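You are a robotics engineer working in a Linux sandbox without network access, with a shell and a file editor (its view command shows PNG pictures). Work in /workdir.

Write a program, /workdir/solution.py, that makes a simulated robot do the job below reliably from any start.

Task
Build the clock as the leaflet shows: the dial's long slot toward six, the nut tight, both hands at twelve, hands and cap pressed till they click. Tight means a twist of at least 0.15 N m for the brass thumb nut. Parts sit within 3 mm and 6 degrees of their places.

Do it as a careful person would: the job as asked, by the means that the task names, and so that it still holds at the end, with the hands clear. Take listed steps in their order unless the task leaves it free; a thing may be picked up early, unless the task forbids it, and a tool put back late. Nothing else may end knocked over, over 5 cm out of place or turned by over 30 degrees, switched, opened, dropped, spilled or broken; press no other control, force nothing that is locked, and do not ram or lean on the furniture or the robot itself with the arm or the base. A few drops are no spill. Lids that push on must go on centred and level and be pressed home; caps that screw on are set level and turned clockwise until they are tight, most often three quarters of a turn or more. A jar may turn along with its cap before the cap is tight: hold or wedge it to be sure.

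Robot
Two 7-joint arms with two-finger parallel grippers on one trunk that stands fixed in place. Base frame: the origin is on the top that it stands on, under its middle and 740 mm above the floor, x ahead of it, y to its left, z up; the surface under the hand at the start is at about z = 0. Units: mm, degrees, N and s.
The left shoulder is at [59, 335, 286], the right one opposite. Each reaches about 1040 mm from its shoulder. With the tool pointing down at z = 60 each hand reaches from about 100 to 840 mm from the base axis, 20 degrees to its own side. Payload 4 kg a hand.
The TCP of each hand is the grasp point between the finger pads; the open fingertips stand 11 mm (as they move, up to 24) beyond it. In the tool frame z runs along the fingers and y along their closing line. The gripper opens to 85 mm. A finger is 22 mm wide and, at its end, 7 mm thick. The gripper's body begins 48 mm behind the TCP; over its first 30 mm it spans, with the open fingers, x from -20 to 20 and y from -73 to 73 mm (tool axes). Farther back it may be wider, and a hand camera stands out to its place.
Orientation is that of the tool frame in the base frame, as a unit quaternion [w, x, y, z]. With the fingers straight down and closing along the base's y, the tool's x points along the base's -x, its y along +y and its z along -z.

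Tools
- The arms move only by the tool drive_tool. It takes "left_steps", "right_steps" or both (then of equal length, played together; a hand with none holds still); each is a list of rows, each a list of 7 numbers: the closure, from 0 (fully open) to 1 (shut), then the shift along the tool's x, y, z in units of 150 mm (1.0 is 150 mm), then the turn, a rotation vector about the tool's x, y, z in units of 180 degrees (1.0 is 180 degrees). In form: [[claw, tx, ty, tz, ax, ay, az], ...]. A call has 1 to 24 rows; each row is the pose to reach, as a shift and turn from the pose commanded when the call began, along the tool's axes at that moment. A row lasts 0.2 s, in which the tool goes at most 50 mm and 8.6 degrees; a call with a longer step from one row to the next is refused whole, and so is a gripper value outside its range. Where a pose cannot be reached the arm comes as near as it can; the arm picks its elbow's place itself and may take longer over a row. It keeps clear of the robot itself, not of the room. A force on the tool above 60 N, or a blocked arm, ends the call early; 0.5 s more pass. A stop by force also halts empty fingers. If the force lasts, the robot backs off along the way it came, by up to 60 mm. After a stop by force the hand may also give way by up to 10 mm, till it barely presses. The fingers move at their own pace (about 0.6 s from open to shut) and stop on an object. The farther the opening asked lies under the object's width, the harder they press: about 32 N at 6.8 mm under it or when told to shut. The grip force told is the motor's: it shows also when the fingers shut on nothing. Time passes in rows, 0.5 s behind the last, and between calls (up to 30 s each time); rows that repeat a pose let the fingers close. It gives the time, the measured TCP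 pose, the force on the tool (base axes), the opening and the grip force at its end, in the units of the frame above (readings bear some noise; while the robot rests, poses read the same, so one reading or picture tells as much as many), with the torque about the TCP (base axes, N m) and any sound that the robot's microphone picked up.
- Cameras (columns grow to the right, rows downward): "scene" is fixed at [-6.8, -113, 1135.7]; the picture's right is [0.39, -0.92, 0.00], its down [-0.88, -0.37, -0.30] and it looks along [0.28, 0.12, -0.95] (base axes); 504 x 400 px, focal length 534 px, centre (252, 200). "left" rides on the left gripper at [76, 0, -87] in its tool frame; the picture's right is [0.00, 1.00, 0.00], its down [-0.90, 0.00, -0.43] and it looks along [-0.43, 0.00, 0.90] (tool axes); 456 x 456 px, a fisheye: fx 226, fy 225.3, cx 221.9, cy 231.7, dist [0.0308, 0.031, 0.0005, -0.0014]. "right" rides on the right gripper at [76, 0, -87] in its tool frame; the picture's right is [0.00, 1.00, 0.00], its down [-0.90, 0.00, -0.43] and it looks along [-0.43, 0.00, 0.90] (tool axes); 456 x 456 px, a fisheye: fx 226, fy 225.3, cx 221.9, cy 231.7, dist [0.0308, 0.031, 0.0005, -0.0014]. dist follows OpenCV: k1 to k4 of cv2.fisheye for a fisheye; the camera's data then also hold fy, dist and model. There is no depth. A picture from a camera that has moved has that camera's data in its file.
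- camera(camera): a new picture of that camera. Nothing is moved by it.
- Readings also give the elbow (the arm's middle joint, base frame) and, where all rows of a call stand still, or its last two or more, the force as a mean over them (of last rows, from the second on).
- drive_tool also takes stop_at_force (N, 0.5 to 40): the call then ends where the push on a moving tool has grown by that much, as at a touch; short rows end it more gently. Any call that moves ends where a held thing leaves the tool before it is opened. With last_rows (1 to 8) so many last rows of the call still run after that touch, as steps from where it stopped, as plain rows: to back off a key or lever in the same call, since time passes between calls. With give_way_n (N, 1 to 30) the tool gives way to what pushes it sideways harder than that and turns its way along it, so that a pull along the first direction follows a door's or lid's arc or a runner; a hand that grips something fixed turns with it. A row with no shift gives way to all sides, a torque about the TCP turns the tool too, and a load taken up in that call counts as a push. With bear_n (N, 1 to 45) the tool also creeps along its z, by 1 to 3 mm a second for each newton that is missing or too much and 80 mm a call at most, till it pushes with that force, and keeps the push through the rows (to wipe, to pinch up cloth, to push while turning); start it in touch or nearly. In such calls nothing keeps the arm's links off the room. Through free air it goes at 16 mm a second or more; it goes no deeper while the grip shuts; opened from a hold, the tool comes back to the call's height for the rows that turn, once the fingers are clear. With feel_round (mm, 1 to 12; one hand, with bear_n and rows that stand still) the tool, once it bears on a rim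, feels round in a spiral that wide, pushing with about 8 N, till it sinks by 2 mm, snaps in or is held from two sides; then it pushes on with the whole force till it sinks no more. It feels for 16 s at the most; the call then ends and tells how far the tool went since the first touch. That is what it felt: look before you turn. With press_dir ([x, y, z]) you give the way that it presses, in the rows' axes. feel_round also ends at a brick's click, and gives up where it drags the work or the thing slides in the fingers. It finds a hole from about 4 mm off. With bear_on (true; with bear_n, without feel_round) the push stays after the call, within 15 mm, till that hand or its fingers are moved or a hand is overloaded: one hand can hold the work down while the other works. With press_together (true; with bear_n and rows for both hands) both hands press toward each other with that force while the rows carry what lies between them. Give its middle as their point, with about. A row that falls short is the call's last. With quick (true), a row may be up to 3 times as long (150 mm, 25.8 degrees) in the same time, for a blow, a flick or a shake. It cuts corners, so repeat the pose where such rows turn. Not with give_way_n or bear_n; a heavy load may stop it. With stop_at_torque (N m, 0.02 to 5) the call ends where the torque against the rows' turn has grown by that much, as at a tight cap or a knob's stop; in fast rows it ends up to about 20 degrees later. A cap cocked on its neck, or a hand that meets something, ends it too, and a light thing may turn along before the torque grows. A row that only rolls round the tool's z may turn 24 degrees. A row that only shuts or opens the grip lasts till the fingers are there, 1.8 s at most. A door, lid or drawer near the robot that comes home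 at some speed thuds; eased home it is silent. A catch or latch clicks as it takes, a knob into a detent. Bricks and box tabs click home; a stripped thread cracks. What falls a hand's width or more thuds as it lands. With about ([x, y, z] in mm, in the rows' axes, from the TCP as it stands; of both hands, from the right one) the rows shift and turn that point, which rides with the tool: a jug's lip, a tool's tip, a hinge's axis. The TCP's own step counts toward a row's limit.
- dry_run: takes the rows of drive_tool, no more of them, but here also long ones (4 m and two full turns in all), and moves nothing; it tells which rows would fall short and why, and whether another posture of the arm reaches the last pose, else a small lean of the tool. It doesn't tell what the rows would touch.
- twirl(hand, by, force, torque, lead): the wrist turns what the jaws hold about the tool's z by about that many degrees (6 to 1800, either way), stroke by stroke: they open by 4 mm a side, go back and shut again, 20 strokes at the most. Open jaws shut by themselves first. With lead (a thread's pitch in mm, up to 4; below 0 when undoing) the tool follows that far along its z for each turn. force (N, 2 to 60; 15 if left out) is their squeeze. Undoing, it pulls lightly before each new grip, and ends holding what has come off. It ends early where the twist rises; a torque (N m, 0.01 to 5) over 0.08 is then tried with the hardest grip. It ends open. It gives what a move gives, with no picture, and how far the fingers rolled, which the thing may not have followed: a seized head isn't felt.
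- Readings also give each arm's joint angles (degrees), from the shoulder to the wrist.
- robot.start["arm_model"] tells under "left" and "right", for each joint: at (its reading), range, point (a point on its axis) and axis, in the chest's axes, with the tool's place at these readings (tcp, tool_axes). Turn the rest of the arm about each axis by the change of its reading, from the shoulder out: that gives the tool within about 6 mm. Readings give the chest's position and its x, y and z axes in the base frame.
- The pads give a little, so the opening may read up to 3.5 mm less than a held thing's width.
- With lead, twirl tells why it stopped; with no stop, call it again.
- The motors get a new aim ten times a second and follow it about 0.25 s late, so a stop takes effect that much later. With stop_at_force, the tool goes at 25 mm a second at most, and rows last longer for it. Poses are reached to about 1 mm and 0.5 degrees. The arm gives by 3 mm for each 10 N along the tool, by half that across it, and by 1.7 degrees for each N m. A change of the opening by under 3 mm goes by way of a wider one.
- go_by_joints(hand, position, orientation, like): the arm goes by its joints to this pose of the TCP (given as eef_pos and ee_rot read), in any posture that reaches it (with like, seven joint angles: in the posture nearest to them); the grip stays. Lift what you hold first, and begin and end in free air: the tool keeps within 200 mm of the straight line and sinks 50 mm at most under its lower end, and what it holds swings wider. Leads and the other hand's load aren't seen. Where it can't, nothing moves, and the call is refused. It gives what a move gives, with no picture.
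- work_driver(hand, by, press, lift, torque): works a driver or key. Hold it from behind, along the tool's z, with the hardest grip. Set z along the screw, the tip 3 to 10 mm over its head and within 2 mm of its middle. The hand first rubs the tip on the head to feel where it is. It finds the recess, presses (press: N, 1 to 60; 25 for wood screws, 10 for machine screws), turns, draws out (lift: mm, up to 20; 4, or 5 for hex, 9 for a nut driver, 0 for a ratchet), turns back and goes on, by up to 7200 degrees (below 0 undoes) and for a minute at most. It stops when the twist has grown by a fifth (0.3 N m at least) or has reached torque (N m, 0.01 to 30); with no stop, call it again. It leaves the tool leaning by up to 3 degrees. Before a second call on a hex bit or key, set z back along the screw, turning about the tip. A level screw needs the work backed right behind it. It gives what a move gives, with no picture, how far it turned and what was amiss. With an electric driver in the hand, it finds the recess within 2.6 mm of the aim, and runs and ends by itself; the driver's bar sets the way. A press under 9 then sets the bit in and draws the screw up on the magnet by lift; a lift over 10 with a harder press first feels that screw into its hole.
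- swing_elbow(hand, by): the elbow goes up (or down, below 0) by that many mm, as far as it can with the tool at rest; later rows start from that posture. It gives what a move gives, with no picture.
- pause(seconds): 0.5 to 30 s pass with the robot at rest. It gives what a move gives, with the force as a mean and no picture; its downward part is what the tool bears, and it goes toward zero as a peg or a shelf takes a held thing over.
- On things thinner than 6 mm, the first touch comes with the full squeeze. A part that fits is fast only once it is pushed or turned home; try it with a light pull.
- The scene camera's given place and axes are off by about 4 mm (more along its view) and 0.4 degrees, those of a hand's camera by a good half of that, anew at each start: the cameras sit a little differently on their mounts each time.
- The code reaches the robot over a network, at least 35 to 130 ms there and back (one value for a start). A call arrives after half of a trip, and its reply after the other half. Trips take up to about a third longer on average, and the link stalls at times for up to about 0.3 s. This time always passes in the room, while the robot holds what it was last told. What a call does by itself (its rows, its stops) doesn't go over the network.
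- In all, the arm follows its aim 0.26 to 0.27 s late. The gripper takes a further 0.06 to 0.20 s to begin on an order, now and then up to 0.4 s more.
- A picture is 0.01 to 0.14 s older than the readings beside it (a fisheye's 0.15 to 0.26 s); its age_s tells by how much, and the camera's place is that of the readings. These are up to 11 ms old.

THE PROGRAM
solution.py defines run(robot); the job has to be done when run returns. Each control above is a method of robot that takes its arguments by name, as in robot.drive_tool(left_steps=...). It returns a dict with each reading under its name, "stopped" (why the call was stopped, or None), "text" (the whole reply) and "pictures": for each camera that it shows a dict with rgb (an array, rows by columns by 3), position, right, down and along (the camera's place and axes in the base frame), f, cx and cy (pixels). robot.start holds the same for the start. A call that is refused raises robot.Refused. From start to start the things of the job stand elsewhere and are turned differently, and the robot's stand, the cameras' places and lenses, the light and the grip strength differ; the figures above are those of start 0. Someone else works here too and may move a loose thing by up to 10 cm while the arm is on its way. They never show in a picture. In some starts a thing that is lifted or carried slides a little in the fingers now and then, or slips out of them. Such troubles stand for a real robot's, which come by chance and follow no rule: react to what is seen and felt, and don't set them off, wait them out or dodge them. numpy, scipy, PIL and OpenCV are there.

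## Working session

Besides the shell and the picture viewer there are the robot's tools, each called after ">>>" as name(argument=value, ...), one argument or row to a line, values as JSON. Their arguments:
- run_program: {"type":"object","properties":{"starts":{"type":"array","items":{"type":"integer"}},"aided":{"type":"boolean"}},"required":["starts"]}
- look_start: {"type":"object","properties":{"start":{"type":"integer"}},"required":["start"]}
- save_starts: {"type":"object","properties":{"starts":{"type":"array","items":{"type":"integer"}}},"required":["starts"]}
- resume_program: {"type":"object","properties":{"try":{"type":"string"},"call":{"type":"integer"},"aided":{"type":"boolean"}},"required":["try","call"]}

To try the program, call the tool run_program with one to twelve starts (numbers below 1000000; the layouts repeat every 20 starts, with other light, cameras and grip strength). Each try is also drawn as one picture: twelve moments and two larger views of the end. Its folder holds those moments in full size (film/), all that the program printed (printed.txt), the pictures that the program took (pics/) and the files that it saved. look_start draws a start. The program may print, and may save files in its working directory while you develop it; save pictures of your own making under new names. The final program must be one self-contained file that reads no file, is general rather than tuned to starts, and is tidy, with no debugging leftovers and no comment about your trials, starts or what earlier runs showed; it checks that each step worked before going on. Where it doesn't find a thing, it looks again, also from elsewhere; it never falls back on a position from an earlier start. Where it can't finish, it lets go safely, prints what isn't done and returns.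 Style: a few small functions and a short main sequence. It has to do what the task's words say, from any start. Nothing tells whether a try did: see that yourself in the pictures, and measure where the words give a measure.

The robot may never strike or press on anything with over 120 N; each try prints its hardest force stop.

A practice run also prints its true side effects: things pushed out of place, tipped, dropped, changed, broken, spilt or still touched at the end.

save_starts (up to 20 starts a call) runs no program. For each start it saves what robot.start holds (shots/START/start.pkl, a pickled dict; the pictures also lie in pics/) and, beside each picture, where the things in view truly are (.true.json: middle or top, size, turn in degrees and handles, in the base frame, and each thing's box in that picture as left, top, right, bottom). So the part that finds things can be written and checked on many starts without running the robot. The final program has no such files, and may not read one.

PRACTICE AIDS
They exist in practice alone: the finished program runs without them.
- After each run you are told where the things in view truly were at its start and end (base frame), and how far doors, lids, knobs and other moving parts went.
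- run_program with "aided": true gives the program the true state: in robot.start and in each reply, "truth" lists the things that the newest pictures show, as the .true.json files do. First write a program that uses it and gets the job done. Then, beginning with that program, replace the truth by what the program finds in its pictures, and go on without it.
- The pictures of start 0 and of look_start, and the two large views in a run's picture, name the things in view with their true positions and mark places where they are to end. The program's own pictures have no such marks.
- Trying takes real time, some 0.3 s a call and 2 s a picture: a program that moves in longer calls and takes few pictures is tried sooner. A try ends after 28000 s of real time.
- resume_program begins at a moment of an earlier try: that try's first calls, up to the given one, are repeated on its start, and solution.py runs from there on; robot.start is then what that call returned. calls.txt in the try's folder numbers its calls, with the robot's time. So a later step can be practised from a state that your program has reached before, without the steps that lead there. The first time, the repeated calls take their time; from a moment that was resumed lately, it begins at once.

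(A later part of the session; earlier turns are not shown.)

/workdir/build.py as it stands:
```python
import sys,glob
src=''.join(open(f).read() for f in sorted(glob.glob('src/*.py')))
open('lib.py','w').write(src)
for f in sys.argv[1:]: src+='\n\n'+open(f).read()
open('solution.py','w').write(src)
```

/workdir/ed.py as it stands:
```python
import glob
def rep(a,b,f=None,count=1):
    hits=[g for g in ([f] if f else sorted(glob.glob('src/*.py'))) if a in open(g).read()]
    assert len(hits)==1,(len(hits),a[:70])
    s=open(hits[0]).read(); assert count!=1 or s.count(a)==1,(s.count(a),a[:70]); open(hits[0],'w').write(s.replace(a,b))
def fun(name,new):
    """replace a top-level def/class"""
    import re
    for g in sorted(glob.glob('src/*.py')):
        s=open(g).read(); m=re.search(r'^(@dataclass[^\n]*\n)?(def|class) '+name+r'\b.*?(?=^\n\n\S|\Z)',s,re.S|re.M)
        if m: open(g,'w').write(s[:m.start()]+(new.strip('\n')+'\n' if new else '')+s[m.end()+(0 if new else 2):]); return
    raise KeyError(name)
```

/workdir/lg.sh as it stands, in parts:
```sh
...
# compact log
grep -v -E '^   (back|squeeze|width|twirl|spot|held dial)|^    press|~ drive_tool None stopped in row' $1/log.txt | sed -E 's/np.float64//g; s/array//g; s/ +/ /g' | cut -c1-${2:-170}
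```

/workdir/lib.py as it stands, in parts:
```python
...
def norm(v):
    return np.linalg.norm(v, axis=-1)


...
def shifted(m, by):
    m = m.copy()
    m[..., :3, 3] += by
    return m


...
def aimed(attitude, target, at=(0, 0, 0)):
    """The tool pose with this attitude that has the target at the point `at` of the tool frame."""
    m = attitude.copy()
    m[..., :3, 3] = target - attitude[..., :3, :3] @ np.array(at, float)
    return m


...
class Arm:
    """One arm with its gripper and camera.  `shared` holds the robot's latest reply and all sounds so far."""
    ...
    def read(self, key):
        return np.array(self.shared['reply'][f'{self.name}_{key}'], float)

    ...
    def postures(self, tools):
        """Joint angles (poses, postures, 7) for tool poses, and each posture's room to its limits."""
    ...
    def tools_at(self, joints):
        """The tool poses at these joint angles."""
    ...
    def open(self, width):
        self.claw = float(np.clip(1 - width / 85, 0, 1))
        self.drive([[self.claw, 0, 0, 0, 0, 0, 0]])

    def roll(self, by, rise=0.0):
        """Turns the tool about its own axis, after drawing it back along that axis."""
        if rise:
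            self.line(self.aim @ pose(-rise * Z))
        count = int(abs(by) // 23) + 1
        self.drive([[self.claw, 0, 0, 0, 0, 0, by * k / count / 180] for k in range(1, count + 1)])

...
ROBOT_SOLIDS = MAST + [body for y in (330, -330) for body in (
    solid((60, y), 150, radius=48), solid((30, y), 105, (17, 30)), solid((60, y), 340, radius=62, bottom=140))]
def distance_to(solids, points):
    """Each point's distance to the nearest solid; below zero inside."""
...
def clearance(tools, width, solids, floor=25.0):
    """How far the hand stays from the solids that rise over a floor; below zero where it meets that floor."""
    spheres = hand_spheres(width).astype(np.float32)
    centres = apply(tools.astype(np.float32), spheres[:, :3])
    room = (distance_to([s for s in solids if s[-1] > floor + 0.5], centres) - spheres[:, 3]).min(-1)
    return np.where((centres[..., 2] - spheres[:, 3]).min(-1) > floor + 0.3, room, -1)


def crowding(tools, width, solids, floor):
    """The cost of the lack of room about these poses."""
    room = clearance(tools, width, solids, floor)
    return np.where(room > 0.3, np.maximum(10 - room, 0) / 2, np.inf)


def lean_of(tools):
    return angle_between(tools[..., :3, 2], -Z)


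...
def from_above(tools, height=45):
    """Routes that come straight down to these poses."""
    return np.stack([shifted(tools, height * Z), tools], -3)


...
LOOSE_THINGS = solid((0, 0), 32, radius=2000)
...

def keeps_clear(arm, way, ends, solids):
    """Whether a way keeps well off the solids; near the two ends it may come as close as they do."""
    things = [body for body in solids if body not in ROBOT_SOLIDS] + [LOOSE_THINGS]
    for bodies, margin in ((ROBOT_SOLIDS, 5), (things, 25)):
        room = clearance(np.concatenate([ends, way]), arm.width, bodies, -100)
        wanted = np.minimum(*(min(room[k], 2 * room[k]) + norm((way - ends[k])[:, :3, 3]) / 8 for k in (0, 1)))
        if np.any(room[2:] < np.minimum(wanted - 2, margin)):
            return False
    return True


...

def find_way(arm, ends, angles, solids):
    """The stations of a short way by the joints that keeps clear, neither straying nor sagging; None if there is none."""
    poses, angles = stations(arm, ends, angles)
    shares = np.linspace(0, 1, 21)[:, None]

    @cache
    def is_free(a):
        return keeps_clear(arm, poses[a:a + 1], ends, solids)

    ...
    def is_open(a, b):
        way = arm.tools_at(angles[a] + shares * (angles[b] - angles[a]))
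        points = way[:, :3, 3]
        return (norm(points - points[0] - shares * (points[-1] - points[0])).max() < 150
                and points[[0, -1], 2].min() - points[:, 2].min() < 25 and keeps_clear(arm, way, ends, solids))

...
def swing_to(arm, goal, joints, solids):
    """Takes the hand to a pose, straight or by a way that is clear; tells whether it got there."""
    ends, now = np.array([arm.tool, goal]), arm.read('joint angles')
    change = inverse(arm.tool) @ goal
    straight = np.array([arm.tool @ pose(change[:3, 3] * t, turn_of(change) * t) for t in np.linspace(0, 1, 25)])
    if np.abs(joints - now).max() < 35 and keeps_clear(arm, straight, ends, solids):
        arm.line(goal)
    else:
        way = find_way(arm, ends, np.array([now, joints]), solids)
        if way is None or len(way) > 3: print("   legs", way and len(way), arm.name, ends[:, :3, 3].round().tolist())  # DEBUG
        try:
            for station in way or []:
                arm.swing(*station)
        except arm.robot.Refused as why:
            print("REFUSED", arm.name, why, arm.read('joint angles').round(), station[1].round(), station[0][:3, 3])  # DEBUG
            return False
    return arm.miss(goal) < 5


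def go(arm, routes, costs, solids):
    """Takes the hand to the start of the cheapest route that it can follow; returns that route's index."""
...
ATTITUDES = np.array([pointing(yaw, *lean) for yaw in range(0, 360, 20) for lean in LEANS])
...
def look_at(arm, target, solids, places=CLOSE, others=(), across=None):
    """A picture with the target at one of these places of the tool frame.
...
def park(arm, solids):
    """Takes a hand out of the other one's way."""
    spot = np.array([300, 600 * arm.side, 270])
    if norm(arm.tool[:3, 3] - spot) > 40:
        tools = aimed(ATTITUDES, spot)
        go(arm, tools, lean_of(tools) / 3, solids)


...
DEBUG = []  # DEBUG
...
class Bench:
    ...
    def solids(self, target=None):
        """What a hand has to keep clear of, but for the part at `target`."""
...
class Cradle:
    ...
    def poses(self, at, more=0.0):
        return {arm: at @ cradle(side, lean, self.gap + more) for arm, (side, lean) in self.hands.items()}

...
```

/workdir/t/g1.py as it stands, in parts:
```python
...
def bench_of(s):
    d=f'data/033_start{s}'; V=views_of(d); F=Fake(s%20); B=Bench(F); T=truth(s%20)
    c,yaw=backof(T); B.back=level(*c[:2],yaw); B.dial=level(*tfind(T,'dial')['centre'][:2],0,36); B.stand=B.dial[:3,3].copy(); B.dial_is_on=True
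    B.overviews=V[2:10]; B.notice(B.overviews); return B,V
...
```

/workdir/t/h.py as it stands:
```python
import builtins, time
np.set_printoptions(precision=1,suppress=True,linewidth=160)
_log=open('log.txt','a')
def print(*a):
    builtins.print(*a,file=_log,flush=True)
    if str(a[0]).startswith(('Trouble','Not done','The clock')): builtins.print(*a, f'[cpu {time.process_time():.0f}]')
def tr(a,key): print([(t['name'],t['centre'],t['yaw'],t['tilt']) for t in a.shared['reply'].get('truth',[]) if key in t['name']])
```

```bash
cd /workdir && cat > /tmp/e.py <<'EOF'
exec(open('ed.py').read())
fun('keeps_clear', '''def keeps_clear(arm, way, ends, solids, margin=25):
    """Whether a way keeps this far off the solids; near the two ends it may come as close as they do."""
    things = [body for body in solids if body not in ROBOT_SOLIDS] + [LOOSE_THINGS]
    for bodies, gap in ((ROBOT_SOLIDS, margin / 5), (things, margin)):
        room = clearance(np.concatenate([ends, way]), arm.width, bodies, -100)
        wanted = np.minimum(*(min(room[k], 2 * room[k]) + norm((way - ends[k])[:, :3, 3]) / 8 for k in (0, 1)))
        if np.any(room[2:] < np.minimum(wanted - 3, gap)):
            return False
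    return True
''')
rep("def find_way(arm, ends, angles, solids):", "def find_way(arm, ends, angles, solids, margin):")
rep("return keeps_clear(arm, poses[a:a + 1], ends, solids)", "return keeps_clear(arm, poses[a:a + 1], ends, solids, margin)")
rep("""        way = arm.tools_at(angles[a] + shares * (angles[b] - angles[a]))
        points = way[:, :3, 3]
""", """        way = arm.tools_at(angles[a] + shares * (angles[b] - angles[a]))
        way = shifted(way, (1 - shares) * (poses[a] - way[0])[:3, 3] + shares * (poses[b] - way[-1])[:3, 3])
        points = way[:, :3, 3]
""")
rep("< 25 and keeps_clear(arm, way, ends, solids))", "< 25 and keeps_clear(arm, way, ends, solids, margin))")
rep("        way = find_way(arm, ends, np.array([now, joints]), solids)\n", """        ways = (find_way(arm, ends, np.array([now, joints]), solids, margin) for margin in (25, 10))
        way = next(filter(None, ways), [])
""")
rep("""if way is None or len(way) > 3: print("   legs", way and len(way), arm.name, ends[:, :3, 3].round().tolist())  # DEBUG""", """if not way or len(way) > 3: print("   legs", len(way) or None, arm.name, ends[:, :3, 3].round().tolist(), now.round().tolist(), joints.round().tolist(), arm.width)  # DEBUG""")
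rep("for station in way or []:", "for station in way:")
EOF
python3 -c "exec(open('/tmp/e.py').read())" && python3 build.py t/h.py && cat > t/r1.py <<'EOF'
import sys,time; sys.path.insert(0,'.'); sys.path.insert(0,'t')
from dd import *
import lib, collections
from g1 import bench_of
stats=collections.Counter()
rng=np.random.default_rng(int(sys.argv[2]) if len(sys.argv)>2 else 1)
ERR={n:rng.normal(0,0.6,7) for n in ('left','right')}
def setq(arm,goal,q):
    r=arm.shared['reply']; r[arm.name+'_eef_pos']=goal[:3,3]; r[arm.name+'_ee_rot']=np.roll(Rotation.from_matrix(goal[:3,:3]).as_quat(),1); r[arm.name+'_joint angles']=q+ERR[arm.name]; r[arm.name+'_gripper_width']=30; arm.aim=goal
def line(arm,goal,*a,**k):
    o,room=arm.postures(goal[None]); q=o[0,np.abs(o[0]-arm.read('joint angles')).sum(-1).argmin()]; setq(arm,goal,q); stats['line']+=1
def swing(arm,goal,q): setq(arm,goal,q); stats['swing']+=1
Arm.line=line; Arm.swing=swing; Arm.look=lambda a:None
def pr(*a):
    stats[a[0].strip()+(str(a[1]) if 'legs' in a[0] else '')]+=1
    if a[1] is None and stats['   p']<6: stats['   p']+=1; print(*a)
lib.print=pr
for s in map(int,sys.argv[1].split(',')):
    B,V=bench_of(s); B.arms[0].robot.Refused=KeyError
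    t=time.time()
    for k in range(60):
        arm=B.arms[rng.integers(2)]
        p=np.array([rng.uniform(-30,B.stand[0]+100),arm.side*rng.uniform(-350,600),10])
        if rng.random()<0.3: p=B.back[:3,3]+45*Z
        if distance_to(ROBOT_SOLIDS,p[None])[0]<10: continue
        try:
            if rng.random()<0.3: park(arm,B.solids())
            look_at(arm,p,B.solids()); stats['ok']+=1
            if rng.random()<0.6:
                tools=aimed(ATTITUDES,p)
                go(arm,from_above(tools),lean_of(tools)/10+crowding(tools,30,B.solids(p),-30)+3*rng.random(len(tools)),B.solids(p)); stats['ok2']+=1
        except Trouble as e: print(e,p); stats['fail']+=1
    print(s,dict(stats),round(time.time()-t))
EOF
(python3 t/r1.py 26,35 1 > /tmp/a.txt 2>&1 & python3 t/r1.py 28,37 2 > /tmp/b.txt 2>&1; wait); cut -c1-260 /tmp/a.txt /tmp/b.txt
```

```text
the left hand cannot get there [ 170.9  -222.66   10.  ]
the right hand cannot get there [ 251.5 -130.    45. ]
the right hand cannot get there [ 251.16 -131.78   10.  ]
the right hand cannot get there [ 251.5 -130.    45. ]
the left hand cannot get there [ 251.5 -130.    45. ]
the right hand cannot get there [ 340.55 -442.12   10.  ]
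the left hand cannot get there [ 251.5 -130.    45. ]
the right hand cannot get there [ 251.5 -130.    45. ]
the right hand cannot get there [ 251.5 -130.    45. ]
the right hand cannot get there [ 251.5 -130.    45. ]
the left hand cannot get there [248.68 -29.85  10.  ]
the left hand cannot get there [ 276.05 -238.78   10.  ]
the left hand cannot get there [ 251.5 -130.    45. ]
the left hand cannot get there [ 251.5 -130.    45. ]
the left hand cannot get there [ 251.5 -130.    45. ]
26 {'swing': 137, 'ok': 55, 'fail': 15, 'line': 23, 'ok2': 24, 'legs4': 2} 30
the right hand cannot get there [ 351.5 -230.    45. ]
the left hand cannot get there [ 331.97 -190.26   10.  ]
the right hand cannot get there [ 351.5 -230.    45. ]
the right hand cannot get there [ 351.5 -230.    45. ]
the left hand cannot get there [ 425.14 -147.76   10.  ]
the right hand cannot get there [ 311.34 -115.29   10.  ]
the right hand cannot get there [ 351.5 -230.    45. ]
the right hand cannot get there [ 351.5 -230.    45. ]
the left hand cannot get there [ 351.5 -230.    45. ]
the left hand cannot get there [ 346.53 -312.56   10.  ]
35 {'swing': 246, 'ok': 114, 'fail': 25, 'line': 57, 'ok2': 44, 'legs4': 2} 25
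the right hand cannot get there [ 250.   -208.13   10.  ]
the left hand cannot get there [ 248.52 -143.35   45.  ]
the left hand cannot get there [ 248.52 -143.35   45.  ]
the right hand cannot get there [ 248.52 -143.35   45.  ]
the left hand cannot get there [ 248.52 -143.35   45.  ]
   legs None right [[3.0, -271.0, 55.0], [300.0, -600.0, 270.0]] [114.0, 58.0, -46.0, 133.0, 33.0, 61.0, 106.0] [-10.0, 13.0, 47.0, 103.0, -10.0, 68.0, 20.0] 30.0
   legs None right [[3.0, -271.0, 55.0], [300.0, -600.0, 270.0]] [114.0, 58.0, -46.0, 133.0, 33.0, 61.0, 106.0] [-10.0, 13.0, 47.0, 103.0, -10.0, 68.0, 140.0] 30.0
the right hand cannot get there [ 248.52 -143.35   45.  ]
the right hand cannot get there [ 248.52 -143.35   45.  ]
the right hand cannot get there [ 248.52 -143.35   45.  ]
the left hand cannot get there [ 248.52 -143.35   45.  ]
the left hand cannot get there [ 248.52 -143.35   45.  ]
the left hand cannot get there [ 248.52 -143.35   45.  ]
the left hand cannot get there [ 248.52 -143.35   45.  ]
the right hand cannot get there [ 248.52 -143.35   45.  ]
the right hand cannot get there [ 248.52 -143.35   45.  ]
28 {'swing': 99, 'ok': 57, 'line': 29, 'ok2': 12, 'fail': 14, 'legsNone': 2, '   p': 2} 32
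the left hand cannot get there [ 372.47 -146.87   45.  ]
the left hand cannot get there [ 372.47 -146.87   45.  ]
the right hand cannot get there [ 372.47 -146.87   45.  ]
the right hand cannot get there [ 372.47 -146.87   45.  ]
the right hand cannot get there [ 372.47 -146.87   45.  ]
the right hand cannot get there [ 372.47 -146.87   45.  ]
the right hand cannot get there [ 372.47 -146.87   45.  ]
the right hand cannot get there [390.06 -17.81  10.  ]
the right hand cannot get there [ 372.47 -146.87   45.  ]
the left hand cannot get there [ 372.47 -146.87   45.  ]
the right hand cannot get there [ 372.47 -146.87   45.  ]
the left hand cannot get there [ 314.97 -104.93   10.  ]
the left hand cannot get there [ 372.47 -146.87   45.  ]
the right hand cannot get there [ 372.47 -146.87   45.  ]
the right hand cannot get there [ 347.19 -186.26   10.  ]
the left hand cannot get there [ 372.47 -146.87   45.  ]
37 {'swing': 201, 'ok': 114, 'line': 61, 'ok2': 30, 'fail': 30, 'legsNone': 2, '   p': 2} 24
```

>>> run_program(
  starts=[66,68,75,77,62,70,65,74],
)

```text
start 66: the program ran to its end; ended at 1520 s after 700 calls; force stops 0; side effects: none; picture: runs/035_start66/film.png
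truly, at the start (base frame, mm): oak clock back middle [264.0, -130.0, 33.0], turned -90.0 degrees; orange glass bead middle [97.0, 171.0, 10.0], turned 165.0 degrees; green glass bead middle [347.0, 292.0, 10.0], turned 4.0 degrees; green glass bead middle [88.0, 222.0, 10.0], turned -158.0 degrees; blue glass bead middle [310.0, 25.0, 10.0], turned 37.0 degrees; green glass bead middle [76.0, 52.0, 10.0], turned -1.0 degrees; green glass bead middle [82.0, 102.0, 10.0], turned 142.0 degrees; blue glass bead middle [125.0, 126.0, 10.0], turned -165.0 degrees; green glass bead middle [170.0, 298.0, 10.0], turned 177.0 degrees; green glass bead middle [172.0, 222.0, 19.0], turned 104.0 degrees; blue glass bead middle [93.0, -144.0, 10.0], turned 79.0 degrees; green glass bead middle [-27.0, 224.0, 10.0], turned -145.0 degrees; green glass bead middle [396.0, 152.0, 10.0], turned -177.0 degrees; sand dollar dial middle [313.0, -445.0, 38.0], turned -90.0 degrees; brass thumb nut middle [369.0, -288.0, 11.0], turned 69.0 degrees; short hour hand middle [134.0, -567.0, 3.0], turned -139.0 degrees
truly, at the end (base frame, mm): oak clock back middle [263.0, -130.0, 33.0], turned -90.0 degrees; orange glass bead middle [351.0, -130.0, 25.0], turned 119.0 degrees; green glass bead middle [302.0, -43.0, 25.0], turned 109.0 degrees; green glass bead middle [301.0, -217.0, 25.0], turned 82.0 degrees; blue glass bead middle [151.0, -129.0, 25.0], turned 97.0 degrees; green glass bead middle [201.0, -216.0, 25.0], turned -31.0 degrees; green glass bead middle [165.0, -179.0, 25.0], turned -129.0 degrees; blue glass bead middle [251.0, -30.0, 25.0], turned -90.0 degrees; green glass bead middle [165.0, -79.0, 25.0], turned 146.0 degrees; green glass bead middle [337.0, -180.0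, 25.0], turned 56.0 degrees; blue glass bead middle [251.0, -230.0, 25.0], turned 3.0 degrees; green glass bead middle [337.0, -80.0, 25.0], turned 110.0 degrees; green glass bead middle [202.0, -43.0, 25.0], turned -57.0 degrees; sand dollar dial middle [251.0, -130.0, 36.0], turned -90.0 degrees; brass thumb nut middle [251.0, -130.0, 42.0], turned 48.0 degrees; short hour hand middle [272.0, -130.0, 51.0], turned -91.0 degrees
Trouble: the hour hand is not in the fingers. [cpu 90]
Trouble: the hour hand slipped in the fingers. [cpu 119]
The clock is built. [cpu 167]

start 68: the program ran to its end; ended at 1686 s after 837 calls; force stops 0; side effects: none; picture: runs/035_start68/film.png
truly, at the start (base frame, mm): oak clock back middle [261.0, -144.0, 33.0], turned -93.0 degrees; orange glass bead middle [240.0, 284.0, 9.0], turned 172.0 degrees; green glass bead middle [289.0, 283.0, 10.0], turned -111.0 degrees; green glass bead middle [270.0, 20.0, 9.0], turned -166.0 degrees; blue glass bead middle [406.0, 249.0, 9.0], turned 72.0 degrees; green glass bead middle [129.0, 226.0, 10.0], turned -9.0 degrees; green glass bead middle [-17.0, 175.0, 10.0], turned -58.0 degrees; blue glass bead middle [202.0, 21.0, 9.0], turned 170.0 degrees; green glass bead middle [275.0, 331.0, 10.0], turned 162.0 degrees; green glass bead middle [79.0, 72.0, 10.0], turned 172.0 degrees; blue glass bead middle [178.0, 337.0, 10.0], turned 9.0 degrees; green glass bead middle [155.0, 289.0, 10.0], turned 178.0 degrees; green glass bead middle [106.0, 17.0, 10.0], turned 3.0 degrees; sand dollar dial middle [313.0, -445.0, 38.0], turned -90.0 degrees; brass thumb nut middle [307.0, -353.0, 17.0], turned -4.0 degrees; short hour hand middle [196.0, -580.0, 3.0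], turned -61.0 degrees
truly, at the end (base frame, mm): oak clock back middle [263.0, -143.0, 33.0], turned -93.0 degrees; orange glass bead middle [350.0, -148.0, 25.0], turned 5.0 degrees; green glass bead middle [167.0, -87.0, 25.0], turned 125.0 degrees; green glass bead middle [339.0, -97.0, 25.0], turned 86.0 degrees; blue glass bead middle [256.0, -43.0, 25.0], turned 40.0 degrees; green glass bead middle [305.0, -59.0, 25.0], turned -133.0 degrees; green glass bead middle [195.0, -226.0, 25.0], turned -15.0 degrees; blue glass bead middle [150.0, -137.0, 25.0], turned 35.0 degrees; green glass bead middle [206.0, -53.0, 25.0], turned 158.0 degrees; green glass bead middle [334.0, -197.0, 25.0], turned 47.0 degrees; blue glass bead middle [245.0, -242.0, 25.0], turned 112.0 degrees; green glass bead middle [161.0, -187.0, 25.0], turned -125.0 degrees; green glass bead middle [294.0, -232.0, 25.0], turned 122.0 degrees; sand dollar dial middle [250.0, -143.0, 36.0], turned -92.0 degrees; brass thumb nut middle [250.0, -142.0, 42.0], turned -177.0 degrees; short hour hand middle [271.0, -144.0, 51.0], turned -93.0 degrees
Trouble: the minute hand slipped in the fingers. [cpu 131]
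The clock is built. [cpu 157]

start 75: the program ran to its end; ended at 472 s after 252 calls; force stops 0; side effects: none; picture: runs/035_start75/film.png
truly, at the start (base frame, mm): oak clock back middle [364.0, -230.0, 33.0], turned -90.0 degrees; orange glass bead middle [513.0, -41.0, 9.0], turned 64.0 degrees; green glass bead middle [445.0, 227.0, 10.0], turned -81.0 degrees; green glass bead middle [254.0, -74.0, 10.0], turned -102.0 degrees; blue glass bead middle [190.0, 54.0, 10.0], turned -18.0 degrees; green glass bead middle [303.0, 236.0, 10.0], turned 166.0 degrees; green glass bead middle [412.0, -72.0, 10.0], turned 140.0 degrees; blue glass bead middle [463.0, -73.0, 10.0], turned 72.0 degrees; green glass bead middle [52.0, 93.0, 10.0], turned 59.0 degrees; green glass bead middle [490.0, 20.0, 10.0], turned -148.0 degrees; blue glass bead middle [212.0, 197.0, 10.0], turned -13.0 degrees; green glass bead middle [352.0, 165.0, 10.0], turned -31.0 degrees; green glass bead middle [139.0, -259.0, 10.0], turned 82.0 degrees; sand dollar dial middle [413.0, -545.0, 38.0], turned -90.0 degrees; brass thumb nut middle [400.0, -389.0, 12.0], turned -172.0 degrees; short hour hand middle [293.0, -656.0, 10.0], turned -178.0 degrees
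truly, at the end (base frame, mm): oak clock back middle [364.0, -230.0, 33.0], turned -90.0 degrees; orange glass bead middle [513.0, -41.0, 9.0], turned 64.0 degrees; green glass bead middle [445.0, 227.0, 10.0], turned -81.0 degrees; green glass bead middle [254.0, -74.0, 10.0], turned -102.0 degrees; blue glass bead middle [190.0, 54.0, 10.0], turned -18.0 degrees; green glass bead middle [303.0, 236.0, 10.0], turned 166.0 degrees; green glass bead middle [412.0, -72.0, 10.0], turned 140.0 degrees; blue glass bead middle [463.0, -73.0, 10.0], turned 72.0 degrees; green glass bead middle [52.0, 93.0, 10.0], turned 59.0 degrees; green glass bead middle [490.0, 20.0, 10.0], turned -148.0 degrees; blue glass bead middle [212.0, 197.0, 10.0], turned -13.0 degrees; green glass bead middle [352.0, 165.0, 10.0], turned -31.0 degrees; green glass bead middle [139.0, -259.0, 10.0], turned 82.0 degrees; sand dollar dial middle [411.0, -535.0, 44.0], turned -90.0 degrees; brass thumb nut middle [400.0, -388.0, 12.0], turned -171.0 degrees; short hour hand middle [292.0, -656.0, 10.0], turned -178.0 degrees
Trouble: the dial slipped from the hands. [cpu 10]
Trouble: the hands have no room beside the dial. [cpu 18]
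Trouble: the hands have no room beside the dial. [cpu 26]
Trouble: the fingers met something beside the dial. [cpu 35]
Trouble: the hands have no room beside the dial. [cpu 43]
Trouble: the hands have no room beside the dial. [cpu 50]
Trouble: the hands have no room beside the dial. [cpu 56]
Not done: the dial on the shaft, the long slot toward six, the nut on the thread, the nut tight, the orange bead at 12, the blue bead at 3, the blue bead at 6, the blue bead at 9, the green bead at 1, the green bead at 2, the green bead at 4, the green bead at 5, the green bead at 7, the green bead at 8, the green bead at 10, the green bead at 11, the hour hand, the minute hand, the cap. [cpu 56]

start 77: the program ran to its end; ended at 1211 s after 607 calls; force stops 0; side effects: none; picture: runs/035_start77/film.png
truly, at the start (base frame, mm): oak clock back middle [360.0, -146.0, 33.0], turned 86.0 degrees; orange glass bead middle [193.0, 198.0, 10.0], turned 161.0 degrees; green glass bead middle [437.0, 22.0, 10.0], turned 179.0 degrees; green glass bead middle [300.0, 360.0, 10.0], turned -148.0 degrees; blue glass bead middle [445.0, 89.0, 19.0], turned -90.0 degrees; green glass bead middle [227.0, 24.0, 9.0], turned -26.0 degrees; green glass bead middle [246.0, 353.0, 10.0], turned -173.0 degrees; blue glass bead middle [431.0, 285.0, 10.0], turned 77.0 degrees; green glass bead middle [229.0, 209.0, 10.0], turned -12.0 degrees; green glass bead middle [311.0, 290.0, 10.0], turned -57.0 degrees; blue glass bead middle [79.0, 216.0, 10.0], turned -139.0 degrees; green glass bead middle [188.0, 147.0, 10.0], turned -158.0 degrees; green glass bead middle [187.0, 8.0, 10.0], turned -81.0 degrees; sand dollar dial middle [413.0, -445.0, 38.0], turned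 -90.0 degrees; brass thumb nut middle [453.0, -354.0, 17.0], turned -155.0 degrees; short hour hand middle [207.0, -539.0, 3.0], turned -92.0 degrees
truly, at the end (base frame, mm): oak clock back middle [356.0, -144.0, 33.0], turned 85.0 degrees; orange glass bead middle [269.0, -138.0, 25.0], turned 110.0 degrees; green glass bead middle [326.0, -54.0, 25.0], turned 129.0 degrees; green glass bead middle [311.0, -227.0, 25.0], turned -108.0 degrees; blue glass bead middle [467.0, -154.0, 25.0], turned 175.0 degrees; green glass bead middle [278.0, -188.0, 25.0], turned -108.0 degrees; green glass bead middle [410.0, -235.0, 25.0], turned -57.0 degrees; blue glass bead middle [377.0, -46.0, 25.0], turned -92.0 degrees; green glass bead middle [425.0, -64.0, 25.0], turned -137.0 degrees; green glass bead middle [451.0, -203.0, 25.0], turned -16.0 degrees; blue glass bead middle [360.0, -245.0, 25.0], turned -26.0 degrees; green glass bead middle [458.0, -103.0, 25.0], turned 107.0 degrees; green glass bead middle [287.0, -88.0, 25.0], turned -161.0 degrees; sand dollar dial middle [368.0, -145.0, 36.0], turned 85.0 degrees; brass thumb nut middle [368.0, -145.0, 42.0], turned -116.0 degrees; short hour hand middle [347.0, -143.0, 51.0], turned 85.0 degrees
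The clock is built. [cpu 108]

start 62: the program ran to its end; ended at 1262 s after 617 calls; force stops 0; side effects: none; picture: runs/035_start62/film.png
truly, at the start (base frame, mm): oak clock back middle [281.0, -96.0, 33.0], turned 95.0 degrees; orange glass bead middle [117.0, 194.0, 10.0], turned 146.0 degrees; green glass bead middle [313.0, 79.0, 10.0], turned 105.0 degrees; green glass bead middle [240.0, 331.0, 10.0], turned 58.0 degrees; blue glass bead middle [187.0, 78.0, 9.0], turned 173.0 degrees; green glass bead middle [406.0, 87.0, 10.0], turned -146.0 degrees; green glass bead middle [167.0, 146.0, 10.0], turned -88.0 degrees; blue glass bead middle [395.0, 371.0, 10.0], turned 89.0 degrees; green glass bead middle [368.0, 333.0, 10.0], turned -171.0 degrees; green glass bead middle [198.0, 329.0, 10.0], turned -37.0 degrees; blue glass bead middle [324.0, 350.0, 10.0], turned 169.0 degrees; green glass bead middle [165.0, 283.0, 10.0], turned 154.0 degrees; green glass bead middle [365.0, 68.0, 10.0], turned -3.0 degrees; sand dollar dial middle [363.0, -395.0, 38.0], turned -90.0 degrees; brass thumb nut middle [301.0, -296.0, 17.0], turned -28.0 degrees; short hour hand middle [239.0, -445.0, 15.0], turned 93.0 degrees
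truly, at the end (base frame, mm): oak clock back middle [282.0, -94.0, 33.0], turned 95.0 degrees; orange glass bead middle [196.0, -102.0, 25.0], turned -29.0 degrees; green glass bead middle [251.0, -184.0, 25.0], turned 95.0 degrees; green glass bead middle [385.0, -136.0, 25.0], turned -57.0 degrees; blue glass bead middle [303.0, -193.0, 25.0], turned 133.0 degrees; green glass bead middle [212.0, -150.0, 25.0], turned 144.0 degrees; green glass bead middle [238.0, -11.0, 25.0], turned -143.0 degrees; blue glass bead middle [286.0, 6.0, 25.0], turned 124.0 degrees; green glass bead middle [351.0, -175.0, 25.0], turned 60.0 degrees; green glass bead middle [337.0, -3.0, 25.0], turned 135.0 degrees; blue glass bead middle [395.0, -85.0, 25.0], turned 159.0 degrees; green glass bead middle [205.0, -50.0, 25.0], turned 144.0 degrees; green glass bead middle [377.0, -37.0, 25.0], turned -88.0 degrees; sand dollar dial middle [295.0, -93.0, 36.0], turned 94.0 degrees; brass thumb nut middle [295.0, -93.0, 42.0], turned 10.0 degrees; short hour hand middle [274.0, -95.0, 51.0], turned 95.0 degrees
The clock is built. [cpu 104]

start 70: the program ran to its end; ended at 1531 s after 761 calls; force stops 0; side effects: none; picture: runs/035_start70/film.png
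truly, at the start (base frame, mm): oak clock back middle [364.0, -30.0, 33.0], turned -90.0 degrees; orange glass bead middle [253.0, 413.0, 10.0], turned -21.0 degrees; green glass bead middle [204.0, 263.0, 10.0], turned 106.0 degrees; green glass bead middle [206.0, 202.0, 9.0], turned -84.0 degrees; blue glass bead middle [396.0, 446.0, 10.0], turned -92.0 degrees; green glass bead middle [293.0, 380.0, 10.0], turned 147.0 degrees; green glass bead middle [203.0, 360.0, 10.0], turned -159.0 degrees; blue glass bead middle [194.0, 312.0, 10.0], turned -87.0 degrees; green glass bead middle [362.0, 383.0, 10.0], turned 98.0 degrees; green glass bead middle [191.0, 22.0, 10.0], turned 171.0 degrees; blue glass bead middle [440.0, 402.0, 10.0], turned 75.0 degrees; green glass bead middle [183.0, -80.0, 10.0], turned 114.0 degrees; green glass bead middle [142.0, 197.0, 10.0], turned 74.0 degrees; sand dollar dial middle [418.0, -337.0, 38.0], turned -87.0 degrees; brass thumb nut middle [450.0, -232.0, 17.0], turned -170.0 degrees; short hour hand middle [170.0, -414.0, 3.0], turned -165.0 degrees
truly, at the end (base frame, mm): oak clock back middle [363.0, -29.0, 33.0], turned -90.0 degrees; orange glass bead middle [451.0, -28.0, 25.0], turned 140.0 degrees; green glass bead middle [437.0, -79.0, 25.0], turned 47.0 degrees; green glass bead middle [400.0, 57.0, 25.0], turned 173.0 degrees; blue glass bead middle [351.0, -129.0, 25.0], turned -122.0 degrees; green glass bead middle [437.0, 21.0, 25.0], turned 41.0 degrees; green glass bead middle [301.0, -116.0, 25.0], turned -69.0 degrees; blue glass bead middle [351.0, 72.0, 25.0], turned -116.0 degrees; green glass bead middle [401.0, -115.0, 25.0], turned 97.0 degrees; green glass bead middle [264.0, 21.0,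 25.0], turned 68.0 degrees; blue glass bead middle [251.0, -29.0, 25.0], turned 0.0 degrees; green glass bead middle [265.0, -79.0, 25.0], turned 175.0 degrees; green glass bead middle [301.0, 57.0, 25.0], turned -46.0 degrees; sand dollar dial middle [351.0, -30.0, 36.0], turned -91.0 degrees; brass thumb nut middle [351.0, -29.0, 42.0], turned -81.0 degrees; short hour hand middle [372.0, -29.0, 51.0], turned -90.0 degrees
Trouble: the nut slipped in the fingers. [cpu 20]
Trouble: the right hand cannot get there. [cpu 39]
Trouble: the right hand cannot get there. [cpu 45]
The clock is built. [cpu 113]

start 65: the program ran to its end; ended at 1401 s after 676 calls; force stops 0; side effects: none; picture: runs/035_start65/film.png
truly, at the start (base frame, mm): oak clock back middle [314.0, -46.0, 33.0], turned -90.0 degrees; orange glass bead middle [141.0, 257.0, 10.0], turned 162.0 degrees; green glass bead middle [266.0, 383.0, 10.0], turned 86.0 degrees; green glass bead middle [152.0, 307.0, 10.0], turned -87.0 degrees; blue glass bead middle [468.0, 160.0, 9.0], turned -109.0 degrees; green glass bead middle [154.0, 373.0, 10.0], turned -138.0 degrees; green glass bead middle [362.0, 442.0, 10.0], turned 63.0 degrees; blue glass bead middle [417.0, 398.0, 10.0], turned 68.0 degrees; green glass bead middle [369.0, 387.0, 10.0], turned -175.0 degrees; green glass bead middle [141.0, 136.0, 10.0], turned -57.0 degrees; blue glass bead middle [275.0, 120.0, 10.0], turned 93.0 degrees; green glass bead middle [146.0, 73.0, 10.0], turned -81.0 degrees; green glass bead middle [159.0, 198.0, 10.0], turned -90.0 degrees; sand dollar dial middle [363.0, -345.0, 38.0], turned -90.0 degrees; brass thumb nut middle [292.0, -259.0, 17.0], turned 22.0 degrees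; short hour hand middle [250.0, -396.0, 15.0], turned -164.0 degrees
truly, at the end (base frame, mm): oak clock back middle [313.0, -46.0, 33.0], turned -90.0 degrees; orange glass bead middle [400.0, -46.0, 25.0], turned -2.0 degrees; green glass bead middle [214.0, -97.0, 25.0], turned 131.0 degrees; green glass bead middle [251.0, -133.0, 25.0], turned -11.0 degrees; blue glass bead middle [300.0, 53.0, 25.0], turned -72.0 degrees; green glass bead middle [214.0, 3.0, 25.0], turned 178.0 degrees; green glass bead middle [250.0, 40.0, 25.0], turned 124.0 degrees; blue glass bead middle [201.0, -47.0, 25.0], turned -126.0 degrees; green glass bead middle [350.0, 40.0, 25.0], turned -42.0 degrees; green glass bead middle [351.0, -132.0, 25.0], turned 49.0 degrees; blue glass bead middle [301.0, -146.0, 25.0], turned -116.0 degrees; green glass bead middle [386.0, 4.0, 25.0], turned 85.0 degrees; green glass bead middle [387.0, -95.0, 25.0], turned -94.0 degrees; sand dollar dial middle [301.0, -46.0, 36.0], turned -90.0 degrees; brass thumb nut middle [301.0, -46.0, 42.0], turned 55.0 degrees; short hour hand middle [322.0, -46.0, 51.0], turned -90.0 degrees
The clock is built. [cpu 130]

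start 74: the program ran to its end; ended at 1467 s after 718 calls; force stops 0; side effects: none; picture: runs/035_start74/film.png
truly, at the start (base frame, mm): oak clock back middle [364.0, -130.0, 33.0], turned -90.0 degrees; orange glass bead middle [193.0, 267.0, 10.0], turned 32.0 degrees; green glass bead middle [355.0, 25.0, 10.0], turned 34.0 degrees; green glass bead middle [226.0, 23.0, 10.0], turned -3.0 degrees; blue glass bead middle [414.0, 281.0, 10.0], turned -48.0 degrees; green glass bead middle [218.0, 201.0, 10.0], turned -91.0 degrees; green glass bead middle [187.0, 118.0, 10.0], turned 38.0 degrees; blue glass bead middle [336.0, 287.0, 10.0], turned 140.0 degrees; green glass bead middle [492.0, 242.0, 10.0], turned -48.0 degrees; green glass bead middle [465.0, 32.0, 9.0], turned -179.0 degrees; blue glass bead middle [198.0, -81.0, 10.0], turned -104.0 degrees; green glass bead middle [127.0, 18.0, 10.0], turned 129.0 degrees; green glass bead middle [259.0, 282.0, 10.0], turned 81.0 degrees; sand dollar dial middle [414.0, -441.0, 38.0], turned -90.0 degrees; brass thumb nut middle [459.0, -316.0, 17.0], turned 9.0 degrees; short hour hand middle [85.0, -480.0, 3.0], turned 54.0 degrees
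truly, at the end (base frame, mm): oak clock back middle [363.0, -131.0, 33.0], turned -90.0 degrees; orange glass bead middle [450.0, -131.0, 25.0], turned -162.0 degrees; green glass bead middle [300.0, -217.0, 25.0], turned -176.0 degrees; green glass bead middle [399.0, -217.0, 25.0], turned -3.0 degrees; blue glass bead middle [350.0, -30.0, 25.0], turned 147.0 degrees; green glass bead middle [301.0, -43.0, 25.0], turned -151.0 degrees; green glass bead middle [437.0, -181.0, 25.0], turned -95.0 degrees; blue glass bead middle [250.0, -130.0, 25.0], turned -39.0 degrees; green glass bead middle [401.0, -44.0, 25.0], turned -169.0 degrees; green glass bead middle [437.0, -81.0, 25.0], turned 35.0 degrees; blue glass bead middle [350.0, -231.0, 25.0], turned -30.0 degrees; green glass bead middle [263.0, -180.0, 25.0], turned 113.0 degrees; green glass bead middle [263.0, -80.0, 25.0], turned -23.0 degrees; sand dollar dial middle [350.0, -130.0, 36.0], turned -91.0 degrees; brass thumb nut middle [350.0, -131.0, 42.0], turned 70.0 degrees; short hour hand middle [371.0, -130.0, 51.0], turned -90.0 degrees
Trouble: the green bead is not in the fingers. [cpu 36]
Trouble: the green bead cannot be grasped where it lies. [cpu 71]
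Trouble: the fingers met something beside the minute hand. [cpu 96]
Trouble: the fingers met something beside the minute hand. [cpu 106]
The clock is built. [cpu 124]
```

```bash
cd /workdir; cp -r src src_old_2000; du -sh runs/035_start75 data; df -h /workdir | tail -1; cp -r runs/035_start75 data/; for s in 66 68 75 77 62 70 65 74; do echo "$s legsNone $(grep -c 'legs None' runs/035_start$s/log.txt) refused $(grep -c REFUSED runs/035_start$s/log.txt)"; done; cat runs/035_start75/log.txt | sed -E 's/np.float64//g; s/array//g; s/ +/ /g' | cut -c1-200 | head -60; ls runs/035_start75/film
```

```text
26M	runs/035_start75
597M	data
/dev/vda        252G  4.1G   78G   6% /
66 legsNone 0 refused 0
68 legsNone 0 refused 5
75 legsNone 0 refused 1
77 legsNone 0 refused 0
62 legsNone 0 refused 1
70 legsNone 0 refused 21
65 legsNone 0 refused 4
74 legsNone 0 refused 1
 spot (([ 420., -542., 24.]), (0.0)) 1.94
 cal right [2.12, -0.47, -2.01, -0.34, -0.09, -0.01] [ 350.3 -229.2] 0.5 0.91 0.64
 cal left [0.47, -4.6, 3.67, -0.35, -0.21, -0.02] [ 351.2 -230.2] 0.0 0.75 0.4
== done finding the parts 72.2
 spot (([ 414., -545., 36.]), (0.0)) 1.61
 dial [ 412.1 -543.2 35.7] 0.3 0.5 0.73
 cradle [([105., 37.]), ([285., 15.])] -0.3063000080200595
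 squeeze -0.19005394486034657
Trouble: the dial slipped from the hands.
 spot (([ 416., -538., 24.]), (0.0)) 1.5
 spot (([ 413. , -531.4, 44.7]), (24.0)) 1.48
 dial [ 409.6 -534.5 41.6] 1.3 16.8 0.89
Trouble: the hands have no room beside the dial.
 spot (([ 412., -538., 24.]), (0.0)) 2.35
 spot (([ 412. , -535.9, 35.5]), (12.0)) 1.51
 dial [ 410.6 -534.5 41.4] 0.9 16.6 0.62
Trouble: the hands have no room beside the dial.
 spot (([ 412., -534., 36.]), (0.0)) 1.36
 spot (([ 412. , -537.8, 36.7]), (12.0)) 1.58
 dial [ 410.6 -535.3 40.8] 0.8 16.6 0.78
 cradle [([145., 22.]), ([315., 15.])] -0.7513091906362206
 ~ drive_tool None stopped in row 7 (left hand): the force on the tool changed by as much
Trouble: the fingers met something beside the dial.
REFUSED left it found no way there; nothing moved [ 76. 67. 0. 39. 20. 42. -54.] [ 113. 46. 77. 108. -3. 54. -131.] [377.9 96.3 233.4]
 spot (([ 416., -534., 24.]), (0.0)) 1.72
 spot (([ 410. , -537.8, 36.7]), (12.0)) 1.42
 dial [ 409.9 -534.8 42.5] 1.4 17.2 0.86
Trouble: the hands have no room beside the dial.
 spot (([ 412., -534., 36.]), (0.0)) 2.04
 spot (([ 412. , -537.8, 36.7]), (12.0)) 1.54
 dial [ 409.6 -534.7 42.1] 1.3 16.8 0.71
Trouble: the hands have no room beside the dial.
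 spot (([ 412., -538., 24.]), (0.0)) 2.55
 spot (([ 412. , -535.9, 35.5]), (12.0)) 1.54
 dial [ 411.7 -534.7 40. ] 0.6 16.5 0.7
Trouble: the hands have no room beside the dial.
Not done: the dial on the shaft, the long slot toward six, the nut on the thread, the nut tight, the orange bead at 12, the blue bead at 3, the blue bead at 6, the blue bead at 9, the green bead at 1,
00_0s.png
01_29s.png
02_51s.png
03_70s.png
04_96s.png
05_124s.png
06_162s.png
07_208s.png
08_269s.png
09_319s.png
10_401s.png
11_472s.png
```

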